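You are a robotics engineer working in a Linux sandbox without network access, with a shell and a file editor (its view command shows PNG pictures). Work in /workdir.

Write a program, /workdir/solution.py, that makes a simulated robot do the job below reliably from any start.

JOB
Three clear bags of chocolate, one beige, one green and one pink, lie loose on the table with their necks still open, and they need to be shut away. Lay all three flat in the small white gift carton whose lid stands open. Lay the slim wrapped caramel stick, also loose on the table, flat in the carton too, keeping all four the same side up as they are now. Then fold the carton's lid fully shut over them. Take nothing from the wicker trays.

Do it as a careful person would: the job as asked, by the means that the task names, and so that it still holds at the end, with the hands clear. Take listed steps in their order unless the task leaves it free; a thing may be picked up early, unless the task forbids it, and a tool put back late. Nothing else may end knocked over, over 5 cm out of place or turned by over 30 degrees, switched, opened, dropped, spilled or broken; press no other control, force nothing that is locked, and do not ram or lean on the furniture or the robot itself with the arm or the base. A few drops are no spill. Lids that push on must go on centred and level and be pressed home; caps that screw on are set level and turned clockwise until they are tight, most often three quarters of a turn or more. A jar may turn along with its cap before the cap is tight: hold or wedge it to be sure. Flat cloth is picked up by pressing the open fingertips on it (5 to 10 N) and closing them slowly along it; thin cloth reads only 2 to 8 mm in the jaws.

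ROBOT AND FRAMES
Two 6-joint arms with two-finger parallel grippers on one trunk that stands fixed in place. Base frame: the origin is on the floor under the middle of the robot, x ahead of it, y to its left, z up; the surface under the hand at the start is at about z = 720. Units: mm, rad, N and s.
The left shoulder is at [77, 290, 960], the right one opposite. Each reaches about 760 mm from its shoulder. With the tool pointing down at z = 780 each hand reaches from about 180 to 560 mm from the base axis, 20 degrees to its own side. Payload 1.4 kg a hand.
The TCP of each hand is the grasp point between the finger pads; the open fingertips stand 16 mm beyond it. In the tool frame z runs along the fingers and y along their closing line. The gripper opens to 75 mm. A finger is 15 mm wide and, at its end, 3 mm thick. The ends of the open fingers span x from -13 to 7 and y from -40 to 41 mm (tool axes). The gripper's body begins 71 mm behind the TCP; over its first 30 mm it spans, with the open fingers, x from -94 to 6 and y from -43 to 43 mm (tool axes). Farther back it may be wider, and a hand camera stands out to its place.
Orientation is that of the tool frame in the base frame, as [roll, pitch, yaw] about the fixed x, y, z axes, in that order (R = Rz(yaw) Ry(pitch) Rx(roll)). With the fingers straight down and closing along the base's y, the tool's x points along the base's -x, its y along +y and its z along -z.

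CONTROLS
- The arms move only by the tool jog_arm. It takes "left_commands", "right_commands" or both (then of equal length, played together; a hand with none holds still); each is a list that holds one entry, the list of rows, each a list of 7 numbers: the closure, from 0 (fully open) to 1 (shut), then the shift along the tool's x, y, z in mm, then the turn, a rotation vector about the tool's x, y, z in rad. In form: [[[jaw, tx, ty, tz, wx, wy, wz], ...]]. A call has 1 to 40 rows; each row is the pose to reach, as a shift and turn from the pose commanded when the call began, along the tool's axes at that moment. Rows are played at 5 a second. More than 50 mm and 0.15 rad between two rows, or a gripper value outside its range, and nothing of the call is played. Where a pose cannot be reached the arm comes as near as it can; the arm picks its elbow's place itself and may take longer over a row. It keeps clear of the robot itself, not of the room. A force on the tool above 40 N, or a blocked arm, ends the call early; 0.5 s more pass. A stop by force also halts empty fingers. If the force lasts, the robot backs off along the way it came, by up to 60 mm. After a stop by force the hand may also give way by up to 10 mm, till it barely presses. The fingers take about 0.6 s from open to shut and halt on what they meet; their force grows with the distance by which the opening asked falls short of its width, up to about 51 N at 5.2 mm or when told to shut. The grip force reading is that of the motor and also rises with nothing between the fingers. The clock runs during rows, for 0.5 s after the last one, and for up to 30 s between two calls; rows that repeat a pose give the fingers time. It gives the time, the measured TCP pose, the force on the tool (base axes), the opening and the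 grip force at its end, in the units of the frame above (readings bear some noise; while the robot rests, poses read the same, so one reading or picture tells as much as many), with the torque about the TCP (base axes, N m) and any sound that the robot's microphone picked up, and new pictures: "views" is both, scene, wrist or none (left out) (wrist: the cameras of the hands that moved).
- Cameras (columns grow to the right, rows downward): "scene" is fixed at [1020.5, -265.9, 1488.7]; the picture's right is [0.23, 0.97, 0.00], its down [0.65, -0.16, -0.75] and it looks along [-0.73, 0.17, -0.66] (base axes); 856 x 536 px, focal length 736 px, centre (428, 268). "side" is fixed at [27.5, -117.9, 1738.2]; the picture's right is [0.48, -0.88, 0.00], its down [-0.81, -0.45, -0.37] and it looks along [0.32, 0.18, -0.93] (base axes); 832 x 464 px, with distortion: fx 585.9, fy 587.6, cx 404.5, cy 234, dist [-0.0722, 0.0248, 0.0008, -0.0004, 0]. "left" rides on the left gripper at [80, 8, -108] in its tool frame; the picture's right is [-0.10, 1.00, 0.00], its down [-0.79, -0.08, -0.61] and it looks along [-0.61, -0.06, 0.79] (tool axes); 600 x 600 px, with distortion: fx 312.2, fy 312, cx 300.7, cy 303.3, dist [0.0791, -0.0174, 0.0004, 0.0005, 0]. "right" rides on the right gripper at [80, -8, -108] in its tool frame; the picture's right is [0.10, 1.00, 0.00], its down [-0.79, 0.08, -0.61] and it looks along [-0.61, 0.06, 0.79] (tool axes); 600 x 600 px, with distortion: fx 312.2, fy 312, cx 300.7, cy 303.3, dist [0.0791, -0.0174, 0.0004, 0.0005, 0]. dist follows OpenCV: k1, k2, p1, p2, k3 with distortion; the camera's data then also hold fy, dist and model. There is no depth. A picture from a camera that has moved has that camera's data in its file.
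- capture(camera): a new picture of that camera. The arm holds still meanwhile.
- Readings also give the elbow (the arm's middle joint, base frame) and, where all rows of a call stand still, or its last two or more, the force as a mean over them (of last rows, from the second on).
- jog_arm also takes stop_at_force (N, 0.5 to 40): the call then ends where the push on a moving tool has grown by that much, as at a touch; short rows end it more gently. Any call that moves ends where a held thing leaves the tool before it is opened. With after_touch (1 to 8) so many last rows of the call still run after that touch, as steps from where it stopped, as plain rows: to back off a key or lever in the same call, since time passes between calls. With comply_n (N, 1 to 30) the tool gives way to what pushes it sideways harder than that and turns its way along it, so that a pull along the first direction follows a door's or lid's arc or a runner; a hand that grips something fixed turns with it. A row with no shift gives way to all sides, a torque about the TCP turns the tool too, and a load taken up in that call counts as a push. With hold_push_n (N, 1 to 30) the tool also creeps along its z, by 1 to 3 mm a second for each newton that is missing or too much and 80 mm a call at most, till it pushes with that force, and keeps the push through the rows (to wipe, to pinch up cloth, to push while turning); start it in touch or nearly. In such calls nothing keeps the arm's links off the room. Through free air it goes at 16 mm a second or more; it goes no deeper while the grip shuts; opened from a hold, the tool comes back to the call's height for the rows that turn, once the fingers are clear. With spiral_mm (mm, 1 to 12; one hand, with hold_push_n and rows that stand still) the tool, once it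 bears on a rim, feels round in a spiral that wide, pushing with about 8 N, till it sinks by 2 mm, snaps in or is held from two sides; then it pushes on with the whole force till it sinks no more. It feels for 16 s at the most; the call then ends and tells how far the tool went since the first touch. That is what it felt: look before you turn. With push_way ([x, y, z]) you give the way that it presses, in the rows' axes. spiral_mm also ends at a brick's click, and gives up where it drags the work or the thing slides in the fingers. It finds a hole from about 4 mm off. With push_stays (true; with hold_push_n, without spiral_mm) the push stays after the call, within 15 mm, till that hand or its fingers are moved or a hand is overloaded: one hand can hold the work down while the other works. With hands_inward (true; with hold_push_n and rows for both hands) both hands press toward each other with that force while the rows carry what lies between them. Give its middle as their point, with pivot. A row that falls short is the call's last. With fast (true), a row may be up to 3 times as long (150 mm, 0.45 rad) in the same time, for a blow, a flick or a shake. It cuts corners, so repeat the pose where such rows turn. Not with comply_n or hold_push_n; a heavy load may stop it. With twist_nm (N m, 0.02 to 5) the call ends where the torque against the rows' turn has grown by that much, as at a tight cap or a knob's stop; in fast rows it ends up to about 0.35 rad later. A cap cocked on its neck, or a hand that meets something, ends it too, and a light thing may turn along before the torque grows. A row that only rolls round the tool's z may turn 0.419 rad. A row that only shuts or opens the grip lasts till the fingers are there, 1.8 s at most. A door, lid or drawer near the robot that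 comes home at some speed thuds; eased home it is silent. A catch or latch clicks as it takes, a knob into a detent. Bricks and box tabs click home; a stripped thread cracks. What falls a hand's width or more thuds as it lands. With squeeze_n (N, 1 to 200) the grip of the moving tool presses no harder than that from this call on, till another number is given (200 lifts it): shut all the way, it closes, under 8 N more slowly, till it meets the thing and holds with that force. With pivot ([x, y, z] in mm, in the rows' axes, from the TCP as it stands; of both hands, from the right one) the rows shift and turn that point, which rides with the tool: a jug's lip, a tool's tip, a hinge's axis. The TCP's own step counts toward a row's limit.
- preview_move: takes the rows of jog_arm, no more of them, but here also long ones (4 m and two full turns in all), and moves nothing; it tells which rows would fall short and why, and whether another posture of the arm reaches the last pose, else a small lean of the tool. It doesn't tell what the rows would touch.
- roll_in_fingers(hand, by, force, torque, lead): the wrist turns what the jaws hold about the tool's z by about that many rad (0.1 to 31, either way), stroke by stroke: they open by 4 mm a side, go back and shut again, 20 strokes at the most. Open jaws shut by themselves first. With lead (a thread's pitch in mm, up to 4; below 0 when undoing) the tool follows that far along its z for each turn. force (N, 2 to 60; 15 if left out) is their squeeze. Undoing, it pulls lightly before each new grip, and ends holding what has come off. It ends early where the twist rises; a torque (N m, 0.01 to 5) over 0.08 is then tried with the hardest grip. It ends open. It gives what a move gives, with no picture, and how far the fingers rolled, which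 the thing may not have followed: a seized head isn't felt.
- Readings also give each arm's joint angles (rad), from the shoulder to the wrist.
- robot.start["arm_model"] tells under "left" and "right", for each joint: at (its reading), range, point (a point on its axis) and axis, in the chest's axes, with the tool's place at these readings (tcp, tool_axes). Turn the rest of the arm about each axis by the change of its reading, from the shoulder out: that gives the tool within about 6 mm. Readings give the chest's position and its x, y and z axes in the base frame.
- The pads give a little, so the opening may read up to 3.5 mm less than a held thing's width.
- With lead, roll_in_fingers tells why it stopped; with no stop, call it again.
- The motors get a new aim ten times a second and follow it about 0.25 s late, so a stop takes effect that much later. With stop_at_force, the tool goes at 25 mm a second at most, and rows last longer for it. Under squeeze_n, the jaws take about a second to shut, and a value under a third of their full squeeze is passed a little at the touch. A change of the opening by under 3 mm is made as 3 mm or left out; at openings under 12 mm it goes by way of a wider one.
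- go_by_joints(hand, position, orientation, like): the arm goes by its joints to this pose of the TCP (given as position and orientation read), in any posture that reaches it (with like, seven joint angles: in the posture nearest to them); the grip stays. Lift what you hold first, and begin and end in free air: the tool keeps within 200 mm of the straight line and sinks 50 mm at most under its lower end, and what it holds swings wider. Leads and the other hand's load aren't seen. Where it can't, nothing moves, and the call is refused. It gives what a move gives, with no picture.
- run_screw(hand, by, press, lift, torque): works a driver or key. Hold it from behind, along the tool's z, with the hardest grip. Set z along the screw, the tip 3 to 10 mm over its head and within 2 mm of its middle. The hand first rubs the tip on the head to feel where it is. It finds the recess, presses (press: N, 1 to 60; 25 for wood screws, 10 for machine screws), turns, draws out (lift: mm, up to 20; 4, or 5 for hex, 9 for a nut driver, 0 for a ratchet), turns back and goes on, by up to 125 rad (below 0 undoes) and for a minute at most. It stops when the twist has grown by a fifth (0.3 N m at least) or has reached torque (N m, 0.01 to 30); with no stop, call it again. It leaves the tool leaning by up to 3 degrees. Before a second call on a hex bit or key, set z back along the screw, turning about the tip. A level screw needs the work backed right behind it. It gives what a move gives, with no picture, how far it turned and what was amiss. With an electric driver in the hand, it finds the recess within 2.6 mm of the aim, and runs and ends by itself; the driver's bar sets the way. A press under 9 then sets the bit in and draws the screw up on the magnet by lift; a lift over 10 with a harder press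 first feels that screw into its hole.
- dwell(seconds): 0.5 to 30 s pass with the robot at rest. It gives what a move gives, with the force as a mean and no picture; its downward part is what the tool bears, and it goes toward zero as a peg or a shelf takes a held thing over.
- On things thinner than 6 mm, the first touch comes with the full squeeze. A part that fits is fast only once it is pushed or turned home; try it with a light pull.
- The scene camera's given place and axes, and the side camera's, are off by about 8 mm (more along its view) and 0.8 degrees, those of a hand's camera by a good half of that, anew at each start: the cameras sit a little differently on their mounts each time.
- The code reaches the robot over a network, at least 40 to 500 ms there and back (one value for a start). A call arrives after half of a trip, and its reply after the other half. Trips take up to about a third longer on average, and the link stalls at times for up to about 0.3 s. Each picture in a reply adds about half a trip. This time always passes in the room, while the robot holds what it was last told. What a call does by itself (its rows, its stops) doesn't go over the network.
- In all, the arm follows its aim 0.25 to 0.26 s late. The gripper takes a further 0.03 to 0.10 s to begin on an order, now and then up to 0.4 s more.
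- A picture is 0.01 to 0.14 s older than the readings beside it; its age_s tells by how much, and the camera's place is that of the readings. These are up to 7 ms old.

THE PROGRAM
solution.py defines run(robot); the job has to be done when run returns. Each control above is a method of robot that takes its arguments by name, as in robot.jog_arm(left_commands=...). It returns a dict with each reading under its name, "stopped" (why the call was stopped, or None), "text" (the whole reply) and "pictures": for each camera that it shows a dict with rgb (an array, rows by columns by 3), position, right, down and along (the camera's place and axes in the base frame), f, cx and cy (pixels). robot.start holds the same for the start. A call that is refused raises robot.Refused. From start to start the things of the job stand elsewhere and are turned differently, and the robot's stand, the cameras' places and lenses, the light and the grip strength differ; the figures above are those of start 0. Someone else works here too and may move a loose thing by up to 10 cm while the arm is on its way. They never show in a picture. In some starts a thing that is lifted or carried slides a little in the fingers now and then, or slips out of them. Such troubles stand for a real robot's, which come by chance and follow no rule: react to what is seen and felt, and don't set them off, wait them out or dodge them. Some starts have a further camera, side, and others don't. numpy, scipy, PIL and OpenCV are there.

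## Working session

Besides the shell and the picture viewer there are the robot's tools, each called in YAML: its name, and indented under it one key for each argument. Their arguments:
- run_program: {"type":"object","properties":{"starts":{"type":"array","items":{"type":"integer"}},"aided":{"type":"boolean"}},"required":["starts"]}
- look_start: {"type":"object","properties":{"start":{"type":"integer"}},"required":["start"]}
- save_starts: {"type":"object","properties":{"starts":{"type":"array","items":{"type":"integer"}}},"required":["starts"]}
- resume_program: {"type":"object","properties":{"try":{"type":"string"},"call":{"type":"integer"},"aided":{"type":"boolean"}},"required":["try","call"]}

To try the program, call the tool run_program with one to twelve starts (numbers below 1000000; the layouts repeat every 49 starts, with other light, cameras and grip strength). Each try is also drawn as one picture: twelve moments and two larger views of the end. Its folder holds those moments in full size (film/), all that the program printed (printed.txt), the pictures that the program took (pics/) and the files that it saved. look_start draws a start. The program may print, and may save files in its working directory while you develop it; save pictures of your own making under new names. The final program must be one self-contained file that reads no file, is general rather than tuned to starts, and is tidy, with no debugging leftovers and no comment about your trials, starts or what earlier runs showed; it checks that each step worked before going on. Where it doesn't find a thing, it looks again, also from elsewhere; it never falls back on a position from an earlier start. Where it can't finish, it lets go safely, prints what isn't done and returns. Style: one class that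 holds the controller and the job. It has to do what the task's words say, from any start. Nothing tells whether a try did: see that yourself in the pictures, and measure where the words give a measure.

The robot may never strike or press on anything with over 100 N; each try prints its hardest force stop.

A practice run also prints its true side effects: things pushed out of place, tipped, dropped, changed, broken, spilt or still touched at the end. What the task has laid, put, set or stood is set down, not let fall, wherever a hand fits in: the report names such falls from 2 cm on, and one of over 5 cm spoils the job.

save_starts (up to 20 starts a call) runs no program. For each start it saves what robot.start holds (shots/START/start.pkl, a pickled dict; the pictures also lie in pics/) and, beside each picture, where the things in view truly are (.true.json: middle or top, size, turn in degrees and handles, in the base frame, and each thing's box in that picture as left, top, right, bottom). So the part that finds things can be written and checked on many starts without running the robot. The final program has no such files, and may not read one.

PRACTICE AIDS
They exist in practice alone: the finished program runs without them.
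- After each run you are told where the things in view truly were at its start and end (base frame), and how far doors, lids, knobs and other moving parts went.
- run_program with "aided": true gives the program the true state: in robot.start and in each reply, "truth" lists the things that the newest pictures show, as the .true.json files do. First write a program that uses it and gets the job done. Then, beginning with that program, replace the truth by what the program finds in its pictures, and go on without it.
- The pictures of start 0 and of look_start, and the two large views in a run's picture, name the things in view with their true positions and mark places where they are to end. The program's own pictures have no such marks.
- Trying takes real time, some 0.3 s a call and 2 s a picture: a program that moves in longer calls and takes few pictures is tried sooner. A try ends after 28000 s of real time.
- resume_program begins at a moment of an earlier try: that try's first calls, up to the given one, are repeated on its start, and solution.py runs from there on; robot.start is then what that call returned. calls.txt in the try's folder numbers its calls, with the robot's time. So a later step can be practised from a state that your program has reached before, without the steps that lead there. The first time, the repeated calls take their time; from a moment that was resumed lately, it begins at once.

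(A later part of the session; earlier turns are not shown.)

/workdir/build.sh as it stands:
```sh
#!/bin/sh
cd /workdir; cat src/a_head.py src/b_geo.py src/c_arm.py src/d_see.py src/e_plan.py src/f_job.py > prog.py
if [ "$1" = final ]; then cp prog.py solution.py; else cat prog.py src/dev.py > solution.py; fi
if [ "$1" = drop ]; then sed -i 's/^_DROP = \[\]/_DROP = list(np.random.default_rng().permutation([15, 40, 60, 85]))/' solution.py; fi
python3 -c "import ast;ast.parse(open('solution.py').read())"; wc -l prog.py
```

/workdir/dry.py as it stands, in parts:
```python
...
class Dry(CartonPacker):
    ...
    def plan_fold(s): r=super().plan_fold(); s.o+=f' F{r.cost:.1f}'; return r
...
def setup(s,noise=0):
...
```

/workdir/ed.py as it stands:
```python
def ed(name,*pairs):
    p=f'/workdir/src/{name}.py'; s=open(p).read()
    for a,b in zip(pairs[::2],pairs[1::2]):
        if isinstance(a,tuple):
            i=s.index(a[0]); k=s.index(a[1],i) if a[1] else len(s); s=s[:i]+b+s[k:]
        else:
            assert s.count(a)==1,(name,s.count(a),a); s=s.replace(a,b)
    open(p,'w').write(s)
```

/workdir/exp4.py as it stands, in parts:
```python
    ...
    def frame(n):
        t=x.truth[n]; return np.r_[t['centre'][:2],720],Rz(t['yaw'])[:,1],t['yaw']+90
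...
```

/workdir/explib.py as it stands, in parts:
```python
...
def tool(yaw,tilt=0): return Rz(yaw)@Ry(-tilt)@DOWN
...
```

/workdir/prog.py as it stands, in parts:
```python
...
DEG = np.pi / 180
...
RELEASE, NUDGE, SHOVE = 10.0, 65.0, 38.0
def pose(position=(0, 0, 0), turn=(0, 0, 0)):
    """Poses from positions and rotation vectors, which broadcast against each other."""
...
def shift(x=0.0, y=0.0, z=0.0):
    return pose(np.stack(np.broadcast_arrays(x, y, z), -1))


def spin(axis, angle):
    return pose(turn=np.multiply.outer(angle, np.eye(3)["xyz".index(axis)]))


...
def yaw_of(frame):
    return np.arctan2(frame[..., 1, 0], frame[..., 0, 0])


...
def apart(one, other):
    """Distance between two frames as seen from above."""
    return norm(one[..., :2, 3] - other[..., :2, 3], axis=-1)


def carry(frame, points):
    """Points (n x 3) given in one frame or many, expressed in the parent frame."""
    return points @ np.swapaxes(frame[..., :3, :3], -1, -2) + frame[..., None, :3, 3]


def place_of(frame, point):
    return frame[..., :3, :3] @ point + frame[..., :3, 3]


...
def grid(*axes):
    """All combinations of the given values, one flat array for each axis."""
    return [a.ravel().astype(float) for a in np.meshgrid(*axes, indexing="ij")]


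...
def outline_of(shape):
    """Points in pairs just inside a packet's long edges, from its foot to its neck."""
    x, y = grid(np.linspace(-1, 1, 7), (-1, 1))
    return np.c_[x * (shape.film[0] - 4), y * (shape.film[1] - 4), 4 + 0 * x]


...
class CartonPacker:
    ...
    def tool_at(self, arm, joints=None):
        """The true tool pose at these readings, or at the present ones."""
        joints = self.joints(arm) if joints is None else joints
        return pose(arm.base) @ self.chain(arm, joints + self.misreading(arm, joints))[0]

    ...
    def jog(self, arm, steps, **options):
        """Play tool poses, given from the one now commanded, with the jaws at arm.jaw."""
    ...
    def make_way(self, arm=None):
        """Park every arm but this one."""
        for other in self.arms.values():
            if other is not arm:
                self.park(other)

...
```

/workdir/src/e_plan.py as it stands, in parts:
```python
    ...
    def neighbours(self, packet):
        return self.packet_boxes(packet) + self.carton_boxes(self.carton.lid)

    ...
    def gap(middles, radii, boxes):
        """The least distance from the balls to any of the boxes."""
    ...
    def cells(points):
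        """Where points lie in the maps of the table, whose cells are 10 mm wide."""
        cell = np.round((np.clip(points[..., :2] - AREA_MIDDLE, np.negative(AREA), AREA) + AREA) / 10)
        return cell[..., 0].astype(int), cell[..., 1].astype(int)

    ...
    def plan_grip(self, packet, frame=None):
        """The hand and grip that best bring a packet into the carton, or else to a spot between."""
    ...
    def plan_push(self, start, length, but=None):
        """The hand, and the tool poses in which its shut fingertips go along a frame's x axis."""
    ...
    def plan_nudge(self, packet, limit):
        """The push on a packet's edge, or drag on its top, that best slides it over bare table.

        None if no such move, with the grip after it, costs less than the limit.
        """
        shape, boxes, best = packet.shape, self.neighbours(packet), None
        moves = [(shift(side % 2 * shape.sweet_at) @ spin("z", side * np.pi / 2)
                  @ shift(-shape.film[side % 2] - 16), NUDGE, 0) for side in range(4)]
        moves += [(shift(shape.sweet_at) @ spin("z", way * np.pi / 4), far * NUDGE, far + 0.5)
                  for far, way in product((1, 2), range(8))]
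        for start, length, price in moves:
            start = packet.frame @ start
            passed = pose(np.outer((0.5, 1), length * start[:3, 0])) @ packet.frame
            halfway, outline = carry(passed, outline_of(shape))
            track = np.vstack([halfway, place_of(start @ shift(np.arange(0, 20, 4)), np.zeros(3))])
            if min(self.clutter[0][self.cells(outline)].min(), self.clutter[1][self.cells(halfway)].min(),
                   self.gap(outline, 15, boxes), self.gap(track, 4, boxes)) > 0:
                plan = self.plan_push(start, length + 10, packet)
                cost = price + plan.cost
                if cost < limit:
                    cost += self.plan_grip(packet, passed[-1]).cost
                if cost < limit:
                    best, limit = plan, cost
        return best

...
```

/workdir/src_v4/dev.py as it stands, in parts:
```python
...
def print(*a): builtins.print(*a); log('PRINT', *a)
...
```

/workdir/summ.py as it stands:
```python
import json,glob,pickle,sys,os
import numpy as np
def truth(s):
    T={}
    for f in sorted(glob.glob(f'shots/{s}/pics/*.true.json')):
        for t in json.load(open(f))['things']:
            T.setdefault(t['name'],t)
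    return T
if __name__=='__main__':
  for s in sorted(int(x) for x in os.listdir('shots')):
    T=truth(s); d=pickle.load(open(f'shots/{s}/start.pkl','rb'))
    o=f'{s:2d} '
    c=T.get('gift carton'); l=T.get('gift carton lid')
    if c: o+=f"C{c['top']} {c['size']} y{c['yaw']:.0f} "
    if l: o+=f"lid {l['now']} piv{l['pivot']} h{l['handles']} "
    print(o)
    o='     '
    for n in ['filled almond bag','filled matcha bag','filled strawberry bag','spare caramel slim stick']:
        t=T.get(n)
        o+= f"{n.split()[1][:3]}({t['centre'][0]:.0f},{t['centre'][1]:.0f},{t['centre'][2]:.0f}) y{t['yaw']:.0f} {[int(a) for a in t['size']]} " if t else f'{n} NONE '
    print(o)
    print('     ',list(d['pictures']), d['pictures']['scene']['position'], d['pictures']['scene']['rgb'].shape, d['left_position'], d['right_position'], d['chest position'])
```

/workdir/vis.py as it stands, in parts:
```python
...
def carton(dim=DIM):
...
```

```bash
cd /workdir && python3 - <<'E'
from ed import ed
ed('e_plan',"depth = radii + 12 + level - self","depth = radii + 10 + 3 * np.minimum(level, 4) - self")
ed('c_arm','''            height = self.tool_at(arm)[2, 3] - tool[2, 3]
            if height - aim > (give if aim < -give else 2.2 * give):
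''','''            height, astray = self.tool_at(arm)[2, 3] - tool[2, 3], apart(self.tool_at(arm), tool) > 14
            if astray or height - aim > (give if aim < -give else 2.2 * give):
''','''        self.jog(arm, inv(pushing) @ resting[None])
''','''        self.jog(arm, inv(pushing) @ resting[None])
        if astray:
            raise RuntimeError(f"the {arm.hand} hand is pushed aside on its way down")
''')
E
./build.sh; OMP_NUM_THREADS=1 OPENBLAS_NUM_THREADS=1 python3 dry.py 48 148 $(seq 0 29) $(seq 200 248) > v/dry.txt 2>&1; cut -c1-200 v/dry.txt | sed 's/ ^[0-9]*//g' | grep -v "^ *[0-9]*\*\? \(|[01].[0-9][lr] \)\{4\}F[01].[0-9] ok"
```

```text
1485 prog.py
Still running in the background as job /tmp/bash_jobs.1000/5124dcc0564f (pid 23831).
```

```bash
cat /tmp/bash_jobs.1000/5124dcc0564f/stdout
```

```text
1485 prog.py
48* |0.0l |1.3l |2.7r p-15 s20 |0.0l F0.1 ok 14s
148* |0.0l |1.3l |2.3r p-15 s20 |0.0l F0.0 ok 15s
 1* |0.0l |0.0r |0.2r n(7.3) DRAG140/1.0 |0.5l F0.5 ok 49s
 2* |0.0l |0.0r |1.7r n(4.9) NUDGE75/1.2 |1.1l F0.1 ok 23s
 4* |0.0r |0.0l |1.2r |0.0l Finf SHOVE0.6 F2.1 ok 23s
 7* |0.4r |0.9r n(3.1) NUDGE75/0.1 |0.6r n(3.5) NUDGE75/0.1 n(1.3) |3.3l p7 s0 RELAY |0.5r F0.1 ok 103s
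 8* |0.0l |0.6r |0.7r n(3.7) NUDGE75/1.1 |0.7l F0.1 ok 20s
 9* |0.0l |0.0r n(3.5) NUDGE75/1.2 |0.7l [5:0] |0.4l F0.0 ok 24s
10* |0.2r |1.0l n(3.4) |3.4l p-22 s10 |0.0l F0.0 ok 23s
12* |0.0l |0.0r |2.0r |0.1l F0.0 ok 29s
14* |0.0l |0.0r |0.1r |0.0l Finf SHOVE0.6 F0.9 ok 24s
16* |0.0l |0.4l n(6.8) NUDGE75/1.2 |0.1l |0.3l F0.0 ok 32s
18* |0.2l n(5.9) DRAG75/0.6 |0.4r n(inf) DRAG140/1.2 |0.0r |0.0l F0.0 ok 54s
19* |0.0l |1.3r |1.0r n(3.8) NUDGE75/1.0 |0.5l F0.0 ok 38s
20* |0.0r [4:1] |0.7l n(7.2) DRAG75/0.8 |0.9r |0.4l F0.0 ok 35s
22* |0.0r |0.1l n(3.2) NUDGE75/0.8 |0.1r n(4.2) NUDGE75/1.1 |0.8l F0.0 ok 38s
23* |0.4l [4:4] [4:0] |2.9l p7 s-30 n(5.5) DRAG75/0.6 |0.0l |0.8l F0.1 ok 25s
24* |0.0l |0.0r |2.9l p38 s-20 |0.0l F0.0 ok 28s
25* |0.1l |2.7r p23 s0 |2.7r p-15 s0 |0.2l F0.2 ok 12s
26* |0.0l |0.2l |0.9r n(7.1) DRAG140/0.8 |0.5l F0.3 ok 29s
27* |0.0l |0.9r n(4.4) DRAG140/1.0 |0.0l [4:2] |0.0l F0.0 ok 30s
28* |1.4r [7:1] n(3.8) DRAG140/0.9 |0.0l n(3.7) DRAG75/0.5 |0.4l |0.0l F0.0 ok 45s
29* |0.2l |0.5l n(3.1) |3.1r p7 s0 RELAY |0.0l |0.4l F0.0 ok 48s
201* |0.2l |0.2r n(3.1) NUDGE75/0.8 |0.4r n(6.3) |6.3l p45 s-10 RELAY [8:13] |0.0l F0.8 ok 51s
202* |0.1l |0.5r n(5.6) DRAG75/0.8 |0.4r n(3.8) DRAG140/0.5 |0.0l F0.1 ok 45s
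203* |0.0l |0.7l |0.2r |0.0l F3.2 ok 27s
204* |0.0l |0.1r |1.2r |0.0l Finf SHOVE0.6 Finf Setback: no hand reaches round the lid. Finf SHOVEinf Setback: no hand reaches round the lid. Finf SHOVEinf Setback: no hand reaches round the lid. Finf
205* |0.0l |0.2r [4:3] |1.4l |0.0l F0.0 ok 28s
207* |0.8r n(3.1) NUDGE75/0.3 |1.1r n(5.1) DRAG140/1.5 |0.8r n(3.8) |3.8l p15 s0 RELAY |0.4r F0.2 ok 100s
208* |0.0l |0.6r |2.6r p-22 s20 |1.5l F0.1 ok 15s
209* |0.0l |0.1r |0.3l [4:2] |0.2l F0.0 ok 19s
210* |0.0l |0.2r |0.5l [4:3] |0.0l F0.0 ok 25s
211* |0.0l |0.2l n(3.0) NUDGE75/0.3 |0.8l |0.2l F0.0 ok 32s
212* |0.0l |1.9r |2.6r p-7 s-30 |0.4l F0.0 ok 29s
213* |0.0r |0.3l n(inf) Setback: no grip brings the bag to the carton. n(inf) Setback: no grip brings the bag to the carton. n(inf) Setback: no grip brings the bag to the carton. n(inf) Setback: no gr
214* |0.0r |0.0r |0.0l |0.4l Finf SHOVE0.6 F0.2 ok 23s
216* |0.0r n(5.7) NUDGE75/0.1 |1.2l n(5.5) DRAG75/0.3 |0.0l |1.5l F0.0 ok 50s
218* |0.0l |1.9r n(inf) DRAG75/4.3 |2.3l p-7 s0 [8:13] [8:12] |0.0l F0.0 ok 36s
220* |0.0r |3.0r p0 s-30 n(3.9) DRAG75/0.5 |0.0l |0.2l F0.0 ok 29s
221* |0.1l |0.1l |2.6r p-7 s20 |0.2l F0.0 ok 26s
222* |0.0l |0.0l |1.6r |2.0l F0.0 ok 22s
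224* |0.0l |2.9r p30 s-30 n(inf) DRAG75/0.8 |1.4r |0.0l F0.1 ok 40s
225* |0.2l |0.9l |2.7r p30 s0 |0.4l F0.2 ok 13s
226* |0.0l |1.7l n(8.2) NUDGE75/1.5 |2.3r p30 s-20 n(6.1) NUDGE75/1.1 |1.2l F0.2 ok 20s
227* |0.2r |0.2l |3.0l p-7 s30 [5:0] |0.0l F0.0 ok 23s
228* |2.4l p-7 s-30 n(5.4) DRAG75/0.4 |0.0l n(8.5) DRAG140/0.5 |0.7l |0.5l F0.0 ok 47s
229* |0.0l |0.8l n(4.2) NUDGE75/0.9 |3.0r p7 s0 RELAY |0.1l |1.6l F0.0 ok 43s
230 |0.1r |1.6r |2.4l p-15 s10 |0.0l Finf SHOVE0.6 F1.4 ok 22s
231 |0.0l |0.2r n(47.7) DRAG75/1.0 |0.2r |0.6l F0.0 ok 42s
232 |0.0r |0.2r n(3.2) DRAG75/0.3 |0.2l |0.0l F0.0 ok 43s
233 |0.0r |0.0l n(4.9) DRAG75/0.9 |0.8r |0.1l F0.0 ok 21s
234 |0.0r |0.1l |0.6r n(3.2) NUDGE75/0.8 |0.4l F0.3 ok 33s
235 |0.0l |0.0r |2.7r p30 s10 |0.0l F0.0 ok 26s
236 |0.0l |0.2l n(3.0) DRAG75/0.1 |0.5r |0.6l F0.0 ok 38s
238 |0.0r |0.2l |2.0r p15 s-30 |0.6l F0.0 ok 25s
239 |0.0l |0.2l |2.3l p-15 s20 |0.0l F0.0 ok 24s
241 |0.1l |0.4r n(43.4) DRAG75/0.9 |0.2r n(3.9) |3.9l p38 s0 RELAY |0.1l F0.0 ok 103s
245 |0.0r |0.0r n(inf) DRAG140/2.5 |0.2l |0.4l F0.0 ok 35s
246 |0.0l |0.4r |2.6r p-15 s30 |0.4l F0.0 ok 25s
247 |0.4l |0.8r n(3.3) DRAG140/0.5 |0.2r |1.0l F0.0 ok 28s
248* |0.0l |2.1r p30 s10 |2.0l |0.0l F0.0 ok 13s
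```

```bash
cd /workdir && sed -i 's/far + 0.5)/far + 1.5)/' src/e_plan.py && ./build.sh && cat > t46.py <<'E'
from dry import *
for s in (204,213,201,218):
    j=setup(s); print(s,'carton',j.carton.frame[:2,3],yaw_of(j.carton.frame)/DEG,[a.offset/DEG for a in j.arms.values()])
    for p in j.loose: print('   ',p.frame[:2,3],round(yaw_of(p.frame)/DEG),(inv(j.carton.frame)@p.frame)[:2,3])
for s in (4,14,30): j=setup(s); print(s,j.carton.frame[:2,3],yaw_of(j.carton.frame)/DEG)
E
OMP_NUM_THREADS=1 OPENBLAS_NUM_THREADS=1 python3 t46.py
```

```text
1485 prog.py
204 carton [300.  -4.] -179.0 [array([ 0.38,  0.05,  0.67,  2.74,  0.14, -2.1 ]), array([ 0.38,  0.05,  0.67,  2.74,  0.14, -2.1 ])]
    [ 235.9  -229.48] -112 [ 68.03 224.33]
    [ 480.29 -189.53] -63 [-177.02  188.65]
    [375.21 146.4 ] 16 [ -77.82 -149.07]
    [527.57 278.65] -54 [-232.47 -278.63]
213 carton [314. -12.] -127.00000000000001 [array([ 0.1 , -0.3 , -0.07,  1.23,  0.25, -4.49]), array([ 0.1 , -0.3 , -0.07,  1.23,  0.25, -4.49])]
    [ 499.72 -192.24] -103 [ 32.17 256.79]
    [ 222.83 -191.  ] -130 [197.82  34.91]
    [241.73 251.66] -104 [-167.08 -216.39]
    [466.25 186.  ] -168 [-249.76    2.44]
201 carton [420.  78.] -3.0 [array([ 0.77, -0.18, -0.62, -2.  ,  4.32,  0.71]), array([ 0.77, -0.18, -0.62, -2.  ,  4.32,  0.71])]
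    [ 493.07 -110.38] 160 [  82.83 -184.3 ]
    [ 285.66 -343.96] -26 [-112.07 -428.41]
    [462.73 322.28] 126 [ 29.89 246.18]
    [653.45 233.3 ] -120 [225.01 167.31]
218 carton [322. -20.] -109.0 [array([ 0.46, -0.26,  0.2 ,  0.22,  0.56, -0.37]), array([ 0.46, -0.26,  0.2 ,  0.22,  0.56, -0.37])]
    [ 298.83 -124.31] 178 [106.17  12.06]
    [ 278.57 -210.7 ] 23 [194.45  21.03]
    [334.69 167.45] 73 [-181.37  -49.03]
    [515.29  90.3 ] 1 [-167.21  146.85]
4 [300.  -4.] -179.0
14 [307.  45.] 178.0
30 [299.  80.] -166.0
```

```bash
cd /workdir && cat > t46.py <<'E'
from dry import *
j=setup(213); j.make_way(); self=j
for p in j.loose: print(p.frame[:2,3],j.plan_grip(p).cost)
packet=j.loose[1]; j.loose=[packet,j.loose[3]]
shape, boxes = packet.shape, self.neighbours(packet)
moves = [(shift(side % 2 * shape.sweet_at) @ spin("z", side * np.pi / 2) @ shift(-shape.film[side % 2] - 16), NUDGE, 0) for side in range(4)]
moves += [(shift(shape.sweet_at) @ spin("z", way * np.pi / 4), far * NUDGE, far + .5) for far, way in product((1, 2), range(8))]
for start, length, price in moves:
    start = packet.frame @ start
    passed = pose(np.outer((0.5, 1), length * start[:3, 0])) @ packet.frame
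    halfway, outline = carry(passed, outline_of(shape))
    track = np.vstack([halfway, place_of(start @ shift(np.arange(0, 20, 4)), np.zeros(3))])
    print(price,start[:2,0],np.array([self.clutter[0][self.cells(outline)].min(), self.clutter[1][self.cells(halfway)].min(), self.gap(outline, 15, boxes), self.gap(track, 4, boxes),self.plan_push(start, length + 10, packet).cost,self.plan_grip(packet, passed[-1]).cost]))
E
OMP_NUM_THREADS=1 OPENBLAS_NUM_THREADS=1 python3 t46.py
cat > t47.py <<'E'
from dry import *
def one(a):
    s,k=a; j=setup(s+100*k); j.loose=[]; j.make_way(); o=[]
    for d in (0,30,12):
        j.carton.frame=j.carton.frame@shift(-d); o.append(f'{j.plan_fold().cost:.1f}')
    return '/'.join(o)
from multiprocessing import Pool
for s in (4,14,30): print(s,*Pool(2).map(one,[(s,k) for k in range(1,21)]))
E
OMP_NUM_THREADS=1 OPENBLAS_NUM_THREADS=1 python3 t47.py
```

```text
[ 499.72 -192.24] 0.003907982303751443
[ 222.83 -191.  ] inf
[241.73 251.66] 0.30201152738490517
[466.25 186.  ] 0.0002040816326530618
0 [-0.64 -0.77] [-189.84  189.97  128.3    58.62     inf     inf]
0 [ 0.77 -0.64] [-100.    161.97   69.99   79.28    1.27    0.97]
0 [0.64 0.77] [-100.    201.81    1.72   45.18     inf    9.52]
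0 [-0.77  0.64] [-190.    224.     63.35   75.99    1.26     inf]
1.5 [-0.64 -0.77] [-189.84  189.97  128.3   110.09    3.22     inf]
1.5 [ 0.09 -1.  ] [-140.    161.97  113.99  101.75    1.26    3.97]
1.5 [ 0.77 -0.64] [-100.    161.97   69.99   79.28    0.94    0.97]
1.5 [1.   0.09] [-70.   171.88  23.06  55.85   1.21   2.2 ]
1.5 [0.64 0.77] [-100.    201.81    1.72   45.18     inf    9.52]
1.5 [-0.09  1.  ] [-149.84  213.88   18.41   53.52     inf     inf]
1.5 [-0.77  0.64] [-190.    224.     63.35   75.99     inf     inf]
1.5 [-1.   -0.09] [-191.97  210.    110.01   99.42     inf     inf]
2.5 [-0.64 -0.77] [-201.97  189.75  183.94  117.55     inf     inf]
2.5 [ 0.09 -1.  ] [-141.97  141.94  157.24  117.55    6.54    2.35]
2.5 [ 0.77 -0.64] [-50.   127.94  96.54  80.99   3.     0.  ]
2.5 [1.   0.09] [-10.   163.78  18.88  34.06   1.17   2.27]
2.5 [0.64 0.77] [-51.97 207.72 -10.01  12.72    inf    inf]
2.5 [-0.09  1.  ] [-140.    247.69  -10.18   29.41     inf     inf]
2.5 [-0.77  0.64] [-190.    252.     61.98   74.35     inf     inf]
2.5 [-1.   -0.09] [-197.88  233.91  147.36  117.55     inf     inf]
4 inf/2.8/0.3 inf/inf/2.5 inf/3.0/0.8 inf/4.8/1.7 inf/2.4/0.2 inf/inf/inf inf/inf/inf inf/inf/2.9 inf/inf/1.4 inf/inf/1.6 inf/inf/3.3 inf/3.3/0.9 inf/3.3/0.9 inf/2.8/0.5 inf/inf/1.8 inf/3.3/0.9 inf/2.4/0.5 inf/3.9/0.9 inf/inf/3.6 inf/3.0/0.8
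14 inf/4.1/1.4 inf/0.5/0.0 inf/2.7/0.4 inf/2.7/0.3 inf/1.8/1.1 inf/1.8/0.1 inf/2.5/0.3 inf/1.3/0.0 inf/1.4/0.0 inf/1.5/0.1 inf/1.6/0.0 inf/1.4/0.0 inf/inf/2.2 inf/0.5/0.0 inf/3.2/1.3 inf/3.6/1.3 inf/2.8/0.5 inf/inf/2.0 inf/3.0/0.7 inf/1.9/0.5
30 inf/0.8/0.0 inf/1.9/0.8 inf/1.4/0.6 inf/0.8/0.0 inf/1.2/0.3 inf/2.1/0.8 inf/0.5/0.0 5.0/0.3/0.0 inf/1.6/0.7 inf/3.6/1.0 4.1/0.0/0.0 inf/0.8/0.0 inf/1.0/0.2 inf/0.8/0.1 inf/2.0/0.8 inf/0.5/0.0 inf/0.4/0.0 inf/0.8/0.0 inf/0.8/0.0 inf/5.0/2.2
```

```bash
cd /workdir && python3 - <<'E'
from ed import ed
ed('e_plan','''        offset, facing, pitch, lean = grid((-45, 0, 45), np.arange(24) * 15 * DEG,
                                           np.arange(-20, 41, 12) * DEG, np.arange(-2, 3) * 15 * DEG)
''','''        behind, offset, facing, pitch, lean = grid((32, 24, 16), (-45, 0, 45), np.arange(24) * 15 * DEG,
                                                   np.arange(-20, 41, 12) * DEG, np.arange(-2, 3) * 15 * DEG)
''',"start = shift(32 * np.sin(lid), 0,","start = shift(behind[:, None] * np.sin(lid), 0,",
"costs.append(cost + abs(offset) / 60 + 2 * (1 + hands[:, 2, 2]) + np.maximum(hands[:, 0, 0], 0)\n                         + 2 * np.maximum(hands[:, 0, 2], 0))",
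"costs.append(cost + abs(offset) / 60 + 2 * (1 + hands[:, 2, 2]) + np.maximum(hands[:, 0, 0], 0)\n                         + 2 * np.maximum(hands[:, 0, 2], 0) + (32 - behind) / 8)",
'''        for start, length, price in moves:
''','''        bare = min(self.clutter[0][self.cells(carry(packet.frame, outline_of(shape)))].min() + 45, 0)
        for start, length, price in moves:
''',
'''            if min(self.clutter[0][self.cells(outline)].min(), self.clutter[1][self.cells(halfway)].min(),
                   self.gap(outline, 15, boxes), self.gap(track, 4, boxes)) > 0:
''','''            if min(self.clutter[0][self.cells(outline)].min() - bare, self.gap(outline, 15, boxes),
                   self.clutter[1][self.cells(outlines)].min(), self.gap(track, 4, boxes)) > 0:
''',"halfway, outline = carry(passed","halfway, outline = outlines = carry(passed")
E
./build.sh; sed -i 's/(0,30,12)/(0,25,8)/' t47.py; OMP_NUM_THREADS=1 OPENBLAS_NUM_THREADS=1 python3 t47.py;  OMP_NUM_THREADS=1 OPENBLAS_NUM_THREADS=1 python3 dry.py 213 204; grep -h -A8 plan_shove runs/0[12]*/out.txt | grep "plan_fold\|track_carton" | tail -20 | cut -c1-120
```

```text
1486 prog.py
4 inf/3.7/1.7 inf/inf/4.2 inf/4.2/2.3 inf/5.3/3.6 inf/3.2/1.4 inf/inf/inf inf/inf/inf inf/inf/4.2 inf/4.9/3.2 inf/5.1/3.4 inf/inf/5.2 inf/4.3/2.5 inf/4.2/2.4 inf/3.9/1.9 inf/inf/4.2 inf/4.2/2.5 inf/3.3/1.9 inf/4.2/2.5 inf/inf/5.4 inf/4.0/2.3
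14 inf/5.0/3.2 inf/1.4/0.2 inf/3.7/1.8 inf/3.6/1.7 inf/2.8/1.7 inf/2.5/1.2 inf/3.3/1.6 inf/2.0/0.8 inf/2.1/0.8 inf/2.5/1.4 inf/2.1/1.2 inf/2.0/0.9 inf/inf/4.2 inf/1.4/0.2 inf/4.4/2.4 inf/4.7/2.9 inf/3.7/1.9 inf/6.0/4.0 inf/4.0/2.1 inf/3.3/1.5
30 7.0/1.4/0.8 inf/2.8/1.4 inf/2.2/1.0 6.2/1.0/0.7 inf/2.0/0.9 inf/2.8/1.5 5.0/0.8/0.1 5.0/0.8/0.1 inf/2.2/1.2 inf/4.5/2.3 3.6/0.3/0.0 6.6/1.1/0.8 inf/1.7/0.8 inf/1.4/0.8 inf/2.6/1.4 5.0/0.8/0.2 5.0/0.8/0.1 6.7/1.0/0.8 5.1/0.8/0.4 inf/5.4/4.0
213* |0.0r |0.3l n(inf) DRAG75/1.2 |2.2r p30 s20 [4:4] ^109 |0.0l F0.0 ok 43s
204* |0.0l |0.1r |1.2r |0.0l Finf SHOVE0.6 F4.2 ok 25s
[165] track_carton [329.2  11.5 720. ]/-109.1 lid121.0 ERR [-1.5 -3.5  0. ]/-0.1
[207] track_carton [334.2  -4.3 720. ]/-178.3 lid121.0 ERR [-5.2  0.5  0. ]/-0.3
[178] track_carton [328.6  13.5 720. ]/-110.7 lid121.0 ERR [-1.2 -4.   0. ]/-0.7
[204] track_carton [334.3  44.2 720. ]/-178.3 lid121.0 ERR [-1.3 -2.1  0. ]/-0.3
[154] track_carton [308.5 222.3 720. ]/134.0 lid121.0 ERR [1.9 1.6 0. ]/1.0
[290] track_carton [ 523.1 -109.4  720. ]/139.5 lid121.0 ERR [-4.  -1.7  0. ]/0.5
[150] track_carton [437.3  96.6 720. ]/153.0 lid121.0 ERR [-0.  -0.7  0. ]/0.0
[233] track_carton [327.2  -8.4 720. ]/-172.9 lid121.0 ERR [1.8 0.1 0. ]/0.1
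[218] track_carton [331.1  47.4 720. ]/175.4 lid121.0 ERR [-0.  -0.4  0. ]/0.4
[192] track_carton [335.   12.6 720. ]/-106.5 lid121.0 ERR [-1.8  0.5  0. ]/-0.5
[153] track_carton [331.7  19.4 720. ]/-111.2 lid121.0 ERR [-5.5 -3.5  0. ]/-0.2
```

run_program:
  starts: [44,45,35,26,18,4]
  aided: true

```text
start 44: the program ran to its end; ended at 457 s after 206 calls; force stops 0; side effects: none; picture: runs/031_start44/film.png
truly, at the start (base frame, mm): filled almond bag middle [377.0, -166.0, 724.0], turned 110.0 degrees; gift carton top [326.0, 48.0, 722.0], turned 137.0 degrees; filled matcha bag middle [354.0, -320.0, 724.0], turned -161.0 degrees; filled strawberry bag middle [385.0, 248.0, 724.0], turned 119.0 degrees; spare caramel slim stick middle [565.0, 221.0, 723.0], turned 53.0 degrees; gift carton lid middle [264.0, 104.0, 810.0], turned to 120.1 degrees (shut 0.0, open 150.0); gift carton middle [326.0, 48.0, 739.0], turned 137.0 degrees; blueberry name card middle [590.0, -298.0, 734.0], turned -93.0 degrees; paper cup middle [693.0, -41.0, 759.0], turned -90.0 degrees; blueberry chocolate bar middle [641.0, -302.0, 755.0], turned -97.0 degrees; berry cake middle [321.0, -483.0, 760.0], turned -90.0 degrees; lemon cake middle [387.0, -480.0, 762.0], turned -90.0 degrees; berry cake middle [350.0, -483.0, 759.0], turned -91.0 degrees; lemon cake middle [416.0, -479.0, 762.0], turned -91.0 degrees; caramel name card middle [588.0, -366.0, 734.0], turned -93.0 degrees; sponge middle [587.0, 390.0, 736.0]
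truly, at the end (base frame, mm): filled almond bag middle [324.0, 49.0, 728.0], turned 138.0 degrees; gift carton top [323.0, 50.0, 722.0], turned 138.0 degrees; filled matcha bag middle [326.0, 56.0, 745.0], turned -42.0 degrees; filled strawberry bag middle [324.0, 51.0, 737.0], turned 137.0 degrees; spare caramel slim stick middle [325.0, 52.0, 753.0], turned -42.0 degrees; gift carton lid middle [325.0, 48.0, 759.0], turned to -0.0 degrees (shut 0.0, open 150.0); berry cake middle [321.0, -483.0, 760.0], turned -90.0 degrees; berry cake middle [350.0, -483.0, 759.0], turned -91.0 degrees; lemon cake middle [387.0, -480.0, 762.0], turned -90.0 degrees; lemon cake middle [416.0, -479.0, 762.0], turned -91.0 degrees; lemon cake middle [446.0, -478.0, 764.0], turned -91.0 degrees; cake menu card middle [287.0, -528.0, 757.0], turned -91.0 degrees; pistachio cake middle [327.0, -540.0, 761.0], turned -91.0 degrees; white cake middle [388.0, -534.0, 762.0], turned -91.0 degrees; pistachio cake middle [357.0, -540.0, 761.0], turned -91.0 degrees; white cake middle [420.0, -533.0, 764.0], turned -91.0 degrees
truly, parts that move: gift carton lid turns from 0 (shut) to 150 (open) degrees: 120.1 at the start, -0 to 120.6 on the way, -0 at the end; spray bottle trigger turns from 0 (shut) to 20 (open) degrees: -0 at the start, -0 to -0 on the way, -0 at the end
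The job is done.

start 45: the program ran to its end; ended at 606 s after 230 calls; force stops 0; side effects: none; picture: runs/031_start45/film.png
truly, at the start (base frame, mm): filled almond bag middle [430.0, -119.0, 724.0], turned 20.0 degrees; gift carton top [350.0, 51.0, 722.0], turned 65.0 degrees; filled matcha bag middle [292.0, -238.0, 724.0], turned -129.0 degrees; filled strawberry bag middle [195.0, 166.0, 724.0], turned 0.0 degrees; spare caramel slim stick middle [664.0, 162.0, 723.0], turned 45.0 degrees; gift carton lid middle [386.0, 127.0, 810.0], turned to 120.1 degrees (shut 0.0, open 150.0); gift carton middle [350.0, 51.0, 739.0], turned 65.0 degrees; berry cake middle [350.0, -412.0, 760.0], turned -85.0 degrees; berry cake middle [379.0, -409.0, 759.0], turned -85.0 degrees; lemon cake middle [415.0, -402.0, 762.0], turned -85.0 degrees; lemon cake middle [444.0, -398.0, 762.0], turned -85.0 degrees; lemon cake middle [474.0, -395.0, 764.0], turned -85.0 degrees; cake menu card middle [320.0, -459.0, 757.0], turned -85.0 degrees; sponge middle [530.0, 483.0, 736.0]; blueberry name card middle [600.0, -201.0, 734.0], turned -87.0 degrees; pistachio cake middle [362.0, -467.0, 761.0], turned -85.0 degrees
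truly, at the end (base frame, mm): filled almond bag middle [349.0, 53.0, 728.0], turned 66.0 degrees; gift carton top [351.0, 51.0, 722.0], turned 65.0 degrees; filled matcha bag middle [357.0, 53.0, 737.0], turned -114.0 degrees; filled strawberry bag middle [360.0, 42.0, 745.0], turned -115.0 degrees; spare caramel slim stick middle [351.0, 47.0, 753.0], turned 51.0 degrees; gift carton lid middle [349.0, 48.0, 759.0], turned to -0.0 degrees (shut 0.0, open 150.0); berry cake middle [350.0, -412.0, 760.0], turned -85.0 degrees; berry cake middle [379.0, -409.0, 759.0], turned -85.0 degrees; lemon cake middle [415.0, -402.0, 762.0], turned -85.0 degrees; lemon cake middle [444.0, -398.0, 762.0], turned -85.0 degrees; cake menu card middle [320.0, -459.0, 757.0], turned -85.0 degrees; lemon cake middle [474.0, -395.0, 764.0], turned -85.0 degrees; pistachio cake middle [362.0, -467.0, 761.0], turned -85.0 degrees; pistachio cake middle [391.0, -464.0, 761.0], turned -85.0 degrees; white cake middle [422.0, -456.0, 762.0], turned -85.0 degrees; white cake middle [454.0, -451.0, 764.0], turned -85.0 degrees
truly, parts that move: gift carton lid turns from 0 (shut) to 150 (open) degrees: 120.1 at the start, -0 to 120.6 on the way, -0 at the end; spray bottle trigger turns from 0 (shut) to 20 (open) degrees: -0 at the start, -0 to -0 on the way, -0 at the end
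Setback: the bag is not where it was seen.
The job is done.

start 35: the program ran to its end; ended at 551 s after 221 calls; force stops 0; side effects: none; picture: runs/031_start35/film.png
truly, at the start (base frame, mm): filled almond bag middle [272.0, -149.0, 724.0], turned 105.0 degrees; gift carton top [341.0, -9.0, 722.0], turned -99.0 degrees; filled matcha bag middle [428.0, -170.0, 724.0], turned -19.0 degrees; filled strawberry bag middle [350.0, 153.0, 724.0], turned 140.0 degrees; spare caramel slim stick middle [510.0, 23.0, 723.0], turned -159.0 degrees; gift carton lid middle [328.0, -92.0, 810.0], turned to 120.1 degrees (shut 0.0, open 150.0); gift carton middle [341.0, -9.0, 739.0], turned -99.0 degrees; blueberry name card middle [559.0, -260.0, 734.0], turned -93.0 degrees; lemon cake middle [355.0, -441.0, 762.0], turned -91.0 degrees; lemon cake middle [384.0, -440.0, 762.0], turned -91.0 degrees; lemon cake middle [413.0, -440.0, 764.0], turned -91.0 degrees; berry cake middle [318.0, -444.0, 759.0], turned -91.0 degrees; berry cake middle [288.0, -444.0, 760.0], turned -91.0 degrees; caramel name card middle [556.0, -328.0, 734.0], turned -93.0 degrees; blueberry chocolate bar middle [610.0, -265.0, 755.0], turned -97.0 degrees; blueberry chocolate bar middle [630.0, -270.0, 756.0], turned -98.0 degrees
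truly, at the end (base frame, mm): filled almond bag middle [344.0, -8.0, 745.0], turned 80.0 degrees; gift carton top [340.0, -13.0, 722.0], turned -99.0 degrees; filled matcha bag middle [343.0, -9.0, 737.0], turned 81.0 degrees; filled strawberry bag middle [337.0, -9.0, 728.0], turned -100.0 degrees; spare caramel slim stick middle [343.0, -11.0, 753.0], turned -99.0 degrees; gift carton lid middle [341.0, -10.0, 759.0], turned to -0.0 degrees (shut 0.0, open 150.0); lemon cake middle [355.0, -441.0, 762.0], turned -91.0 degrees; lemon cake middle [384.0, -440.0, 762.0], turned -91.0 degrees; berry cake middle [318.0, -444.0, 759.0], turned -91.0 degrees; berry cake middle [288.0, -444.0, 760.0], turned -91.0 degrees; lemon cake middle [413.0, -440.0, 764.0], turned -91.0 degrees; white cake middle [356.0, -495.0, 762.0], turned -91.0 degrees; white cake middle [388.0, -494.0, 764.0], turned -91.0 degrees; pistachio cake middle [324.0, -500.0, 761.0], turned -91.0 degrees; pistachio cake middle [294.0, -500.0, 761.0], turned -91.0 degrees; white cake middle [419.0, -494.0, 768.0], turned -91.0 degrees
truly, parts that move: gift carton lid turns from 0 (shut) to 150 (open) degrees: 120.1 at the start, -0 to 120.6 on the way, -0 at the end; spray bottle trigger turns from 0 (shut) to 20 (open) degrees: -0 at the start, -0 to -0 on the way, -0 at the end
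The job is done.

start 26: the program ran to its end; ended at 878 s after 341 calls; force stops 0; side effects: spare stick tipped; picture: runs/031_start26/film.png
truly, at the start (base frame, mm): filled almond bag middle [340.0, -132.0, 724.0], turned -158.0 degrees; gift carton top [504.0, 44.0, 722.0], turned -110.0 degrees; filled matcha bag middle [531.0, -279.0, 724.0], turned -87.0 degrees; filled strawberry bag middle [444.0, 279.0, 724.0], turned -14.0 degrees; spare caramel slim stick middle [647.0, 99.0, 723.0], turned -7.0 degrees; gift carton lid middle [475.0, -35.0, 810.0], turned to 120.1 degrees (shut 0.0, open 150.0); gift carton middle [504.0, 44.0, 739.0], turned -110.0 degrees; berry cake middle [430.0, -431.0, 760.0], turned -94.0 degrees; berry cake middle [460.0, -433.0, 759.0], turned -95.0 degrees; lemon cake middle [496.0, -432.0, 762.0], turned -95.0 degrees; cake menu card middle [393.0, -473.0, 757.0], turned -95.0 degrees; lemon cake middle [525.0, -433.0, 762.0], turned -95.0 degrees; pistachio cake middle [432.0, -487.0, 761.0], turned -95.0 degrees; lemon cake middle [555.0, -435.0, 764.0], turned -95.0 degrees; pistachio cake middle [462.0, -490.0, 761.0], turned -95.0 degrees
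truly, at the end (base frame, mm): filled almond bag middle [510.0, 49.0, 737.0], turned -109.0 degrees; gift carton top [509.0, 49.0, 722.0], turned -110.0 degrees; filled matcha bag middle [517.0, 46.0, 745.0], turned -109.0 degrees; filled strawberry bag middle [508.0, 48.0, 728.0], turned 70.0 degrees; spare caramel slim stick middle [511.0, 45.0, 753.0], turned 71.0 degrees; gift carton lid middle [510.0, 52.0, 759.0], turned to -0.0 degrees (shut 0.0, open 150.0); berry cake middle [430.0, -431.0, 760.0], turned -94.0 degrees; berry cake middle [460.0, -433.0, 759.0], turned -95.0 degrees; cake menu card middle [393.0, -473.0, 757.0], turned -95.0 degrees; lemon cake middle [496.0, -432.0, 762.0], turned -95.0 degrees; pistachio cake middle [432.0, -487.0, 761.0], turned -95.0 degrees; pistachio cake middle [462.0, -490.0, 761.0], turned -95.0 degrees; lemon cake middle [525.0, -433.0, 762.0], turned -95.0 degrees; white cake middle [494.0, -487.0, 762.0], turned -95.0 degrees; lemon cake middle [555.0, -435.0, 764.0], turned -95.0 degrees; white cake middle [526.0, -487.0, 764.0], turned -95.0 degrees
truly, parts that move: gift carton lid turns from 0 (shut) to 150 (open) degrees: 120.1 at the start, -0 to 120.7 on the way, -0 at the end; spray bottle trigger turns from 0 (shut) to 20 (open) degrees: -0 at the start, -0 to -0 on the way, -0 at the end
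Setback: the left arm was stopped: stopped in row 27 (left hand): the held thing left the tool; the commanded pose is now the measured one.
Setback: the right arm was stopped: stopped in row 18 (right hand): the held thing left the tool; the commanded pose is now the measured one.
Setback: the left arm was stopped: stopped in row 9 (left hand): the held thing left the tool; the commanded pose is now the measured one.
Setback: no grip brings the caramel stick to the carton.
The job is done.

start 18: the program ran to its end; ended at 628 s after 248 calls; force stops 0; side effects: none; picture: runs/031_start18/film.png
truly, at the start (base frame, mm): filled almond bag middle [241.0, -142.0, 724.0], turned 88.0 degrees; gift carton top [322.0, -20.0, 722.0], turned -109.0 degrees; filled matcha bag middle [218.0, -238.0, 724.0], turned -66.0 degrees; filled strawberry bag middle [267.0, 191.0, 724.0], turned -42.0 degrees; spare caramel slim stick middle [422.0, 85.0, 723.0], turned -90.0 degrees; gift carton lid middle [295.0, -100.0, 810.0], turned to 120.1 degrees (shut 0.0, open 150.0); gift carton middle [322.0, -20.0, 739.0], turned -109.0 degrees; blueberry name card middle [557.0, -332.0, 734.0], turned -96.0 degrees; lemon cake middle [343.0, -501.0, 762.0], turned -94.0 degrees; lemon cake middle [372.0, -502.0, 762.0], turned -94.0 degrees; berry cake middle [306.0, -502.0, 759.0], turned -94.0 degrees; berry cake middle [277.0, -500.0, 760.0], turned -94.0 degrees; lemon cake middle [402.0, -504.0, 764.0], turned -94.0 degrees; caramel name card middle [551.0, -400.0, 734.0], turned -96.0 degrees; blueberry chocolate bar middle [607.0, -340.0, 755.0], turned -100.0 degrees; paper cup middle [599.0, -77.0, 759.0], turned -94.0 degrees
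truly, at the end (base frame, mm): filled almond bag middle [323.0, -20.0, 745.0], turned 71.0 degrees; gift carton top [322.0, -20.0, 722.0], turned -109.0 degrees; filled matcha bag middle [322.0, -21.0, 737.0], turned -109.0 degrees; filled strawberry bag middle [321.0, -21.0, 728.0], turned -110.0 degrees; spare caramel slim stick middle [326.0, -23.0, 753.0], turned -109.0 degrees; gift carton lid middle [323.0, -17.0, 759.0], turned to -0.0 degrees (shut 0.0, open 150.0); lemon cake middle [343.0, -501.0, 762.0], turned -94.0 degrees; lemon cake middle [372.0, -502.0, 762.0], turned -94.0 degrees; berry cake middle [306.0, -502.0, 759.0], turned -94.0 degrees; berry cake middle [277.0, -500.0, 760.0], turned -94.0 degrees; lemon cake middle [402.0, -504.0, 764.0], turned -94.0 degrees; white cake middle [341.0, -556.0, 762.0], turned -94.0 degrees; white cake middle [373.0, -556.0, 764.0], turned -94.0 degrees; pistachio cake middle [309.0, -559.0, 761.0], turned -95.0 degrees; cake menu card middle [240.0, -543.0, 757.0], turned -94.0 degrees; pistachio cake middle [279.0, -557.0, 761.0], turned -94.0 degrees
truly, parts that move: gift carton lid turns from 0 (shut) to 150 (open) degrees: 120.1 at the start, -0 to 120.4 on the way, -0 at the end; spray bottle trigger turns from 0 (shut) to 20 (open) degrees: -0 at the start, -0 to -0 on the way, -0 at the end
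Setback: the right hand is pushed aside on its way down.
The job is done.

start 4: the program ran to its end; ended at 524 s after 217 calls; force stops 0; side effects: none; picture: runs/031_start4/film.png
truly, at the start (base frame, mm): filled almond bag middle [236.0, -280.0, 724.0], turned 172.0 degrees; gift carton top [300.0, -4.0, 722.0], turned -179.0 degrees; filled matcha bag middle [422.0, -215.0, 724.0], turned -120.0 degrees; filled strawberry bag middle [333.0, 204.0, 724.0], turned -59.0 degrees; spare caramel slim stick middle [484.0, 237.0, 723.0], turned -152.0 degrees; gift carton lid middle [216.0, -5.0, 810.0], turned to 120.1 degrees (shut 0.0, open 150.0); gift carton middle [300.0, -4.0, 739.0], turned -179.0 degrees; berry cake middle [327.0, -451.0, 760.0], turned -84.0 degrees; lemon cake middle [393.0, -441.0, 762.0], turned -85.0 degrees; berry cake middle [357.0, -448.0, 759.0], turned -85.0 degrees; blueberry name card middle [577.0, -239.0, 734.0], turned -87.0 degrees; lemon cake middle [422.0, -436.0, 762.0], turned -85.0 degrees; lemon cake middle [451.0, -433.0, 764.0], turned -85.0 degrees; caramel name card middle [582.0, -307.0, 734.0], turned -87.0 degrees; blueberry chocolate bar middle [628.0, -238.0, 755.0], turned -91.0 degrees; cake menu card middle [298.0, -498.0, 757.0], turned -85.0 degrees
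truly, at the end (base frame, mm): filled almond bag middle [329.0, -10.0, 745.0], turned -174.0 degrees; gift carton top [334.0, -7.0, 722.0], turned -175.0 degrees; filled matcha bag middle [330.0, -11.0, 737.0], turned 5.0 degrees; filled strawberry bag middle [333.0, -8.0, 728.0], turned -176.0 degrees; spare caramel slim stick middle [331.0, -12.0, 753.0], turned -175.0 degrees; gift carton lid middle [337.0, -6.0, 759.0], turned to -0.0 degrees (shut 0.0, open 150.0); lemon cake middle [393.0, -441.0, 762.0], turned -85.0 degrees; berry cake middle [327.0, -451.0, 760.0], turned -84.0 degrees; berry cake middle [357.0, -448.0, 759.0], turned -85.0 degrees; lemon cake middle [422.0, -436.0, 762.0], turned -85.0 degrees; lemon cake middle [451.0, -433.0, 764.0], turned -85.0 degrees; cake menu card middle [298.0, -498.0, 757.0], turned -85.0 degrees; white cake middle [400.0, -495.0, 762.0], turned -85.0 degrees; pistachio cake middle [339.0, -506.0, 761.0], turned -85.0 degrees; pistachio cake middle [369.0, -503.0, 761.0], turned -85.0 degrees; white cake middle [431.0, -490.0, 764.0], turned -85.0 degrees
truly, parts that move: gift carton lid turns from 0 (shut) to 150 (open) degrees: 120.1 at the start, -0 to 120.7 on the way, -0 at the end; spray bottle trigger turns from 0 (shut) to 20 (open) degrees: -0 at the start, -0 to -0 on the way, -0 at the end
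The job is done.
```

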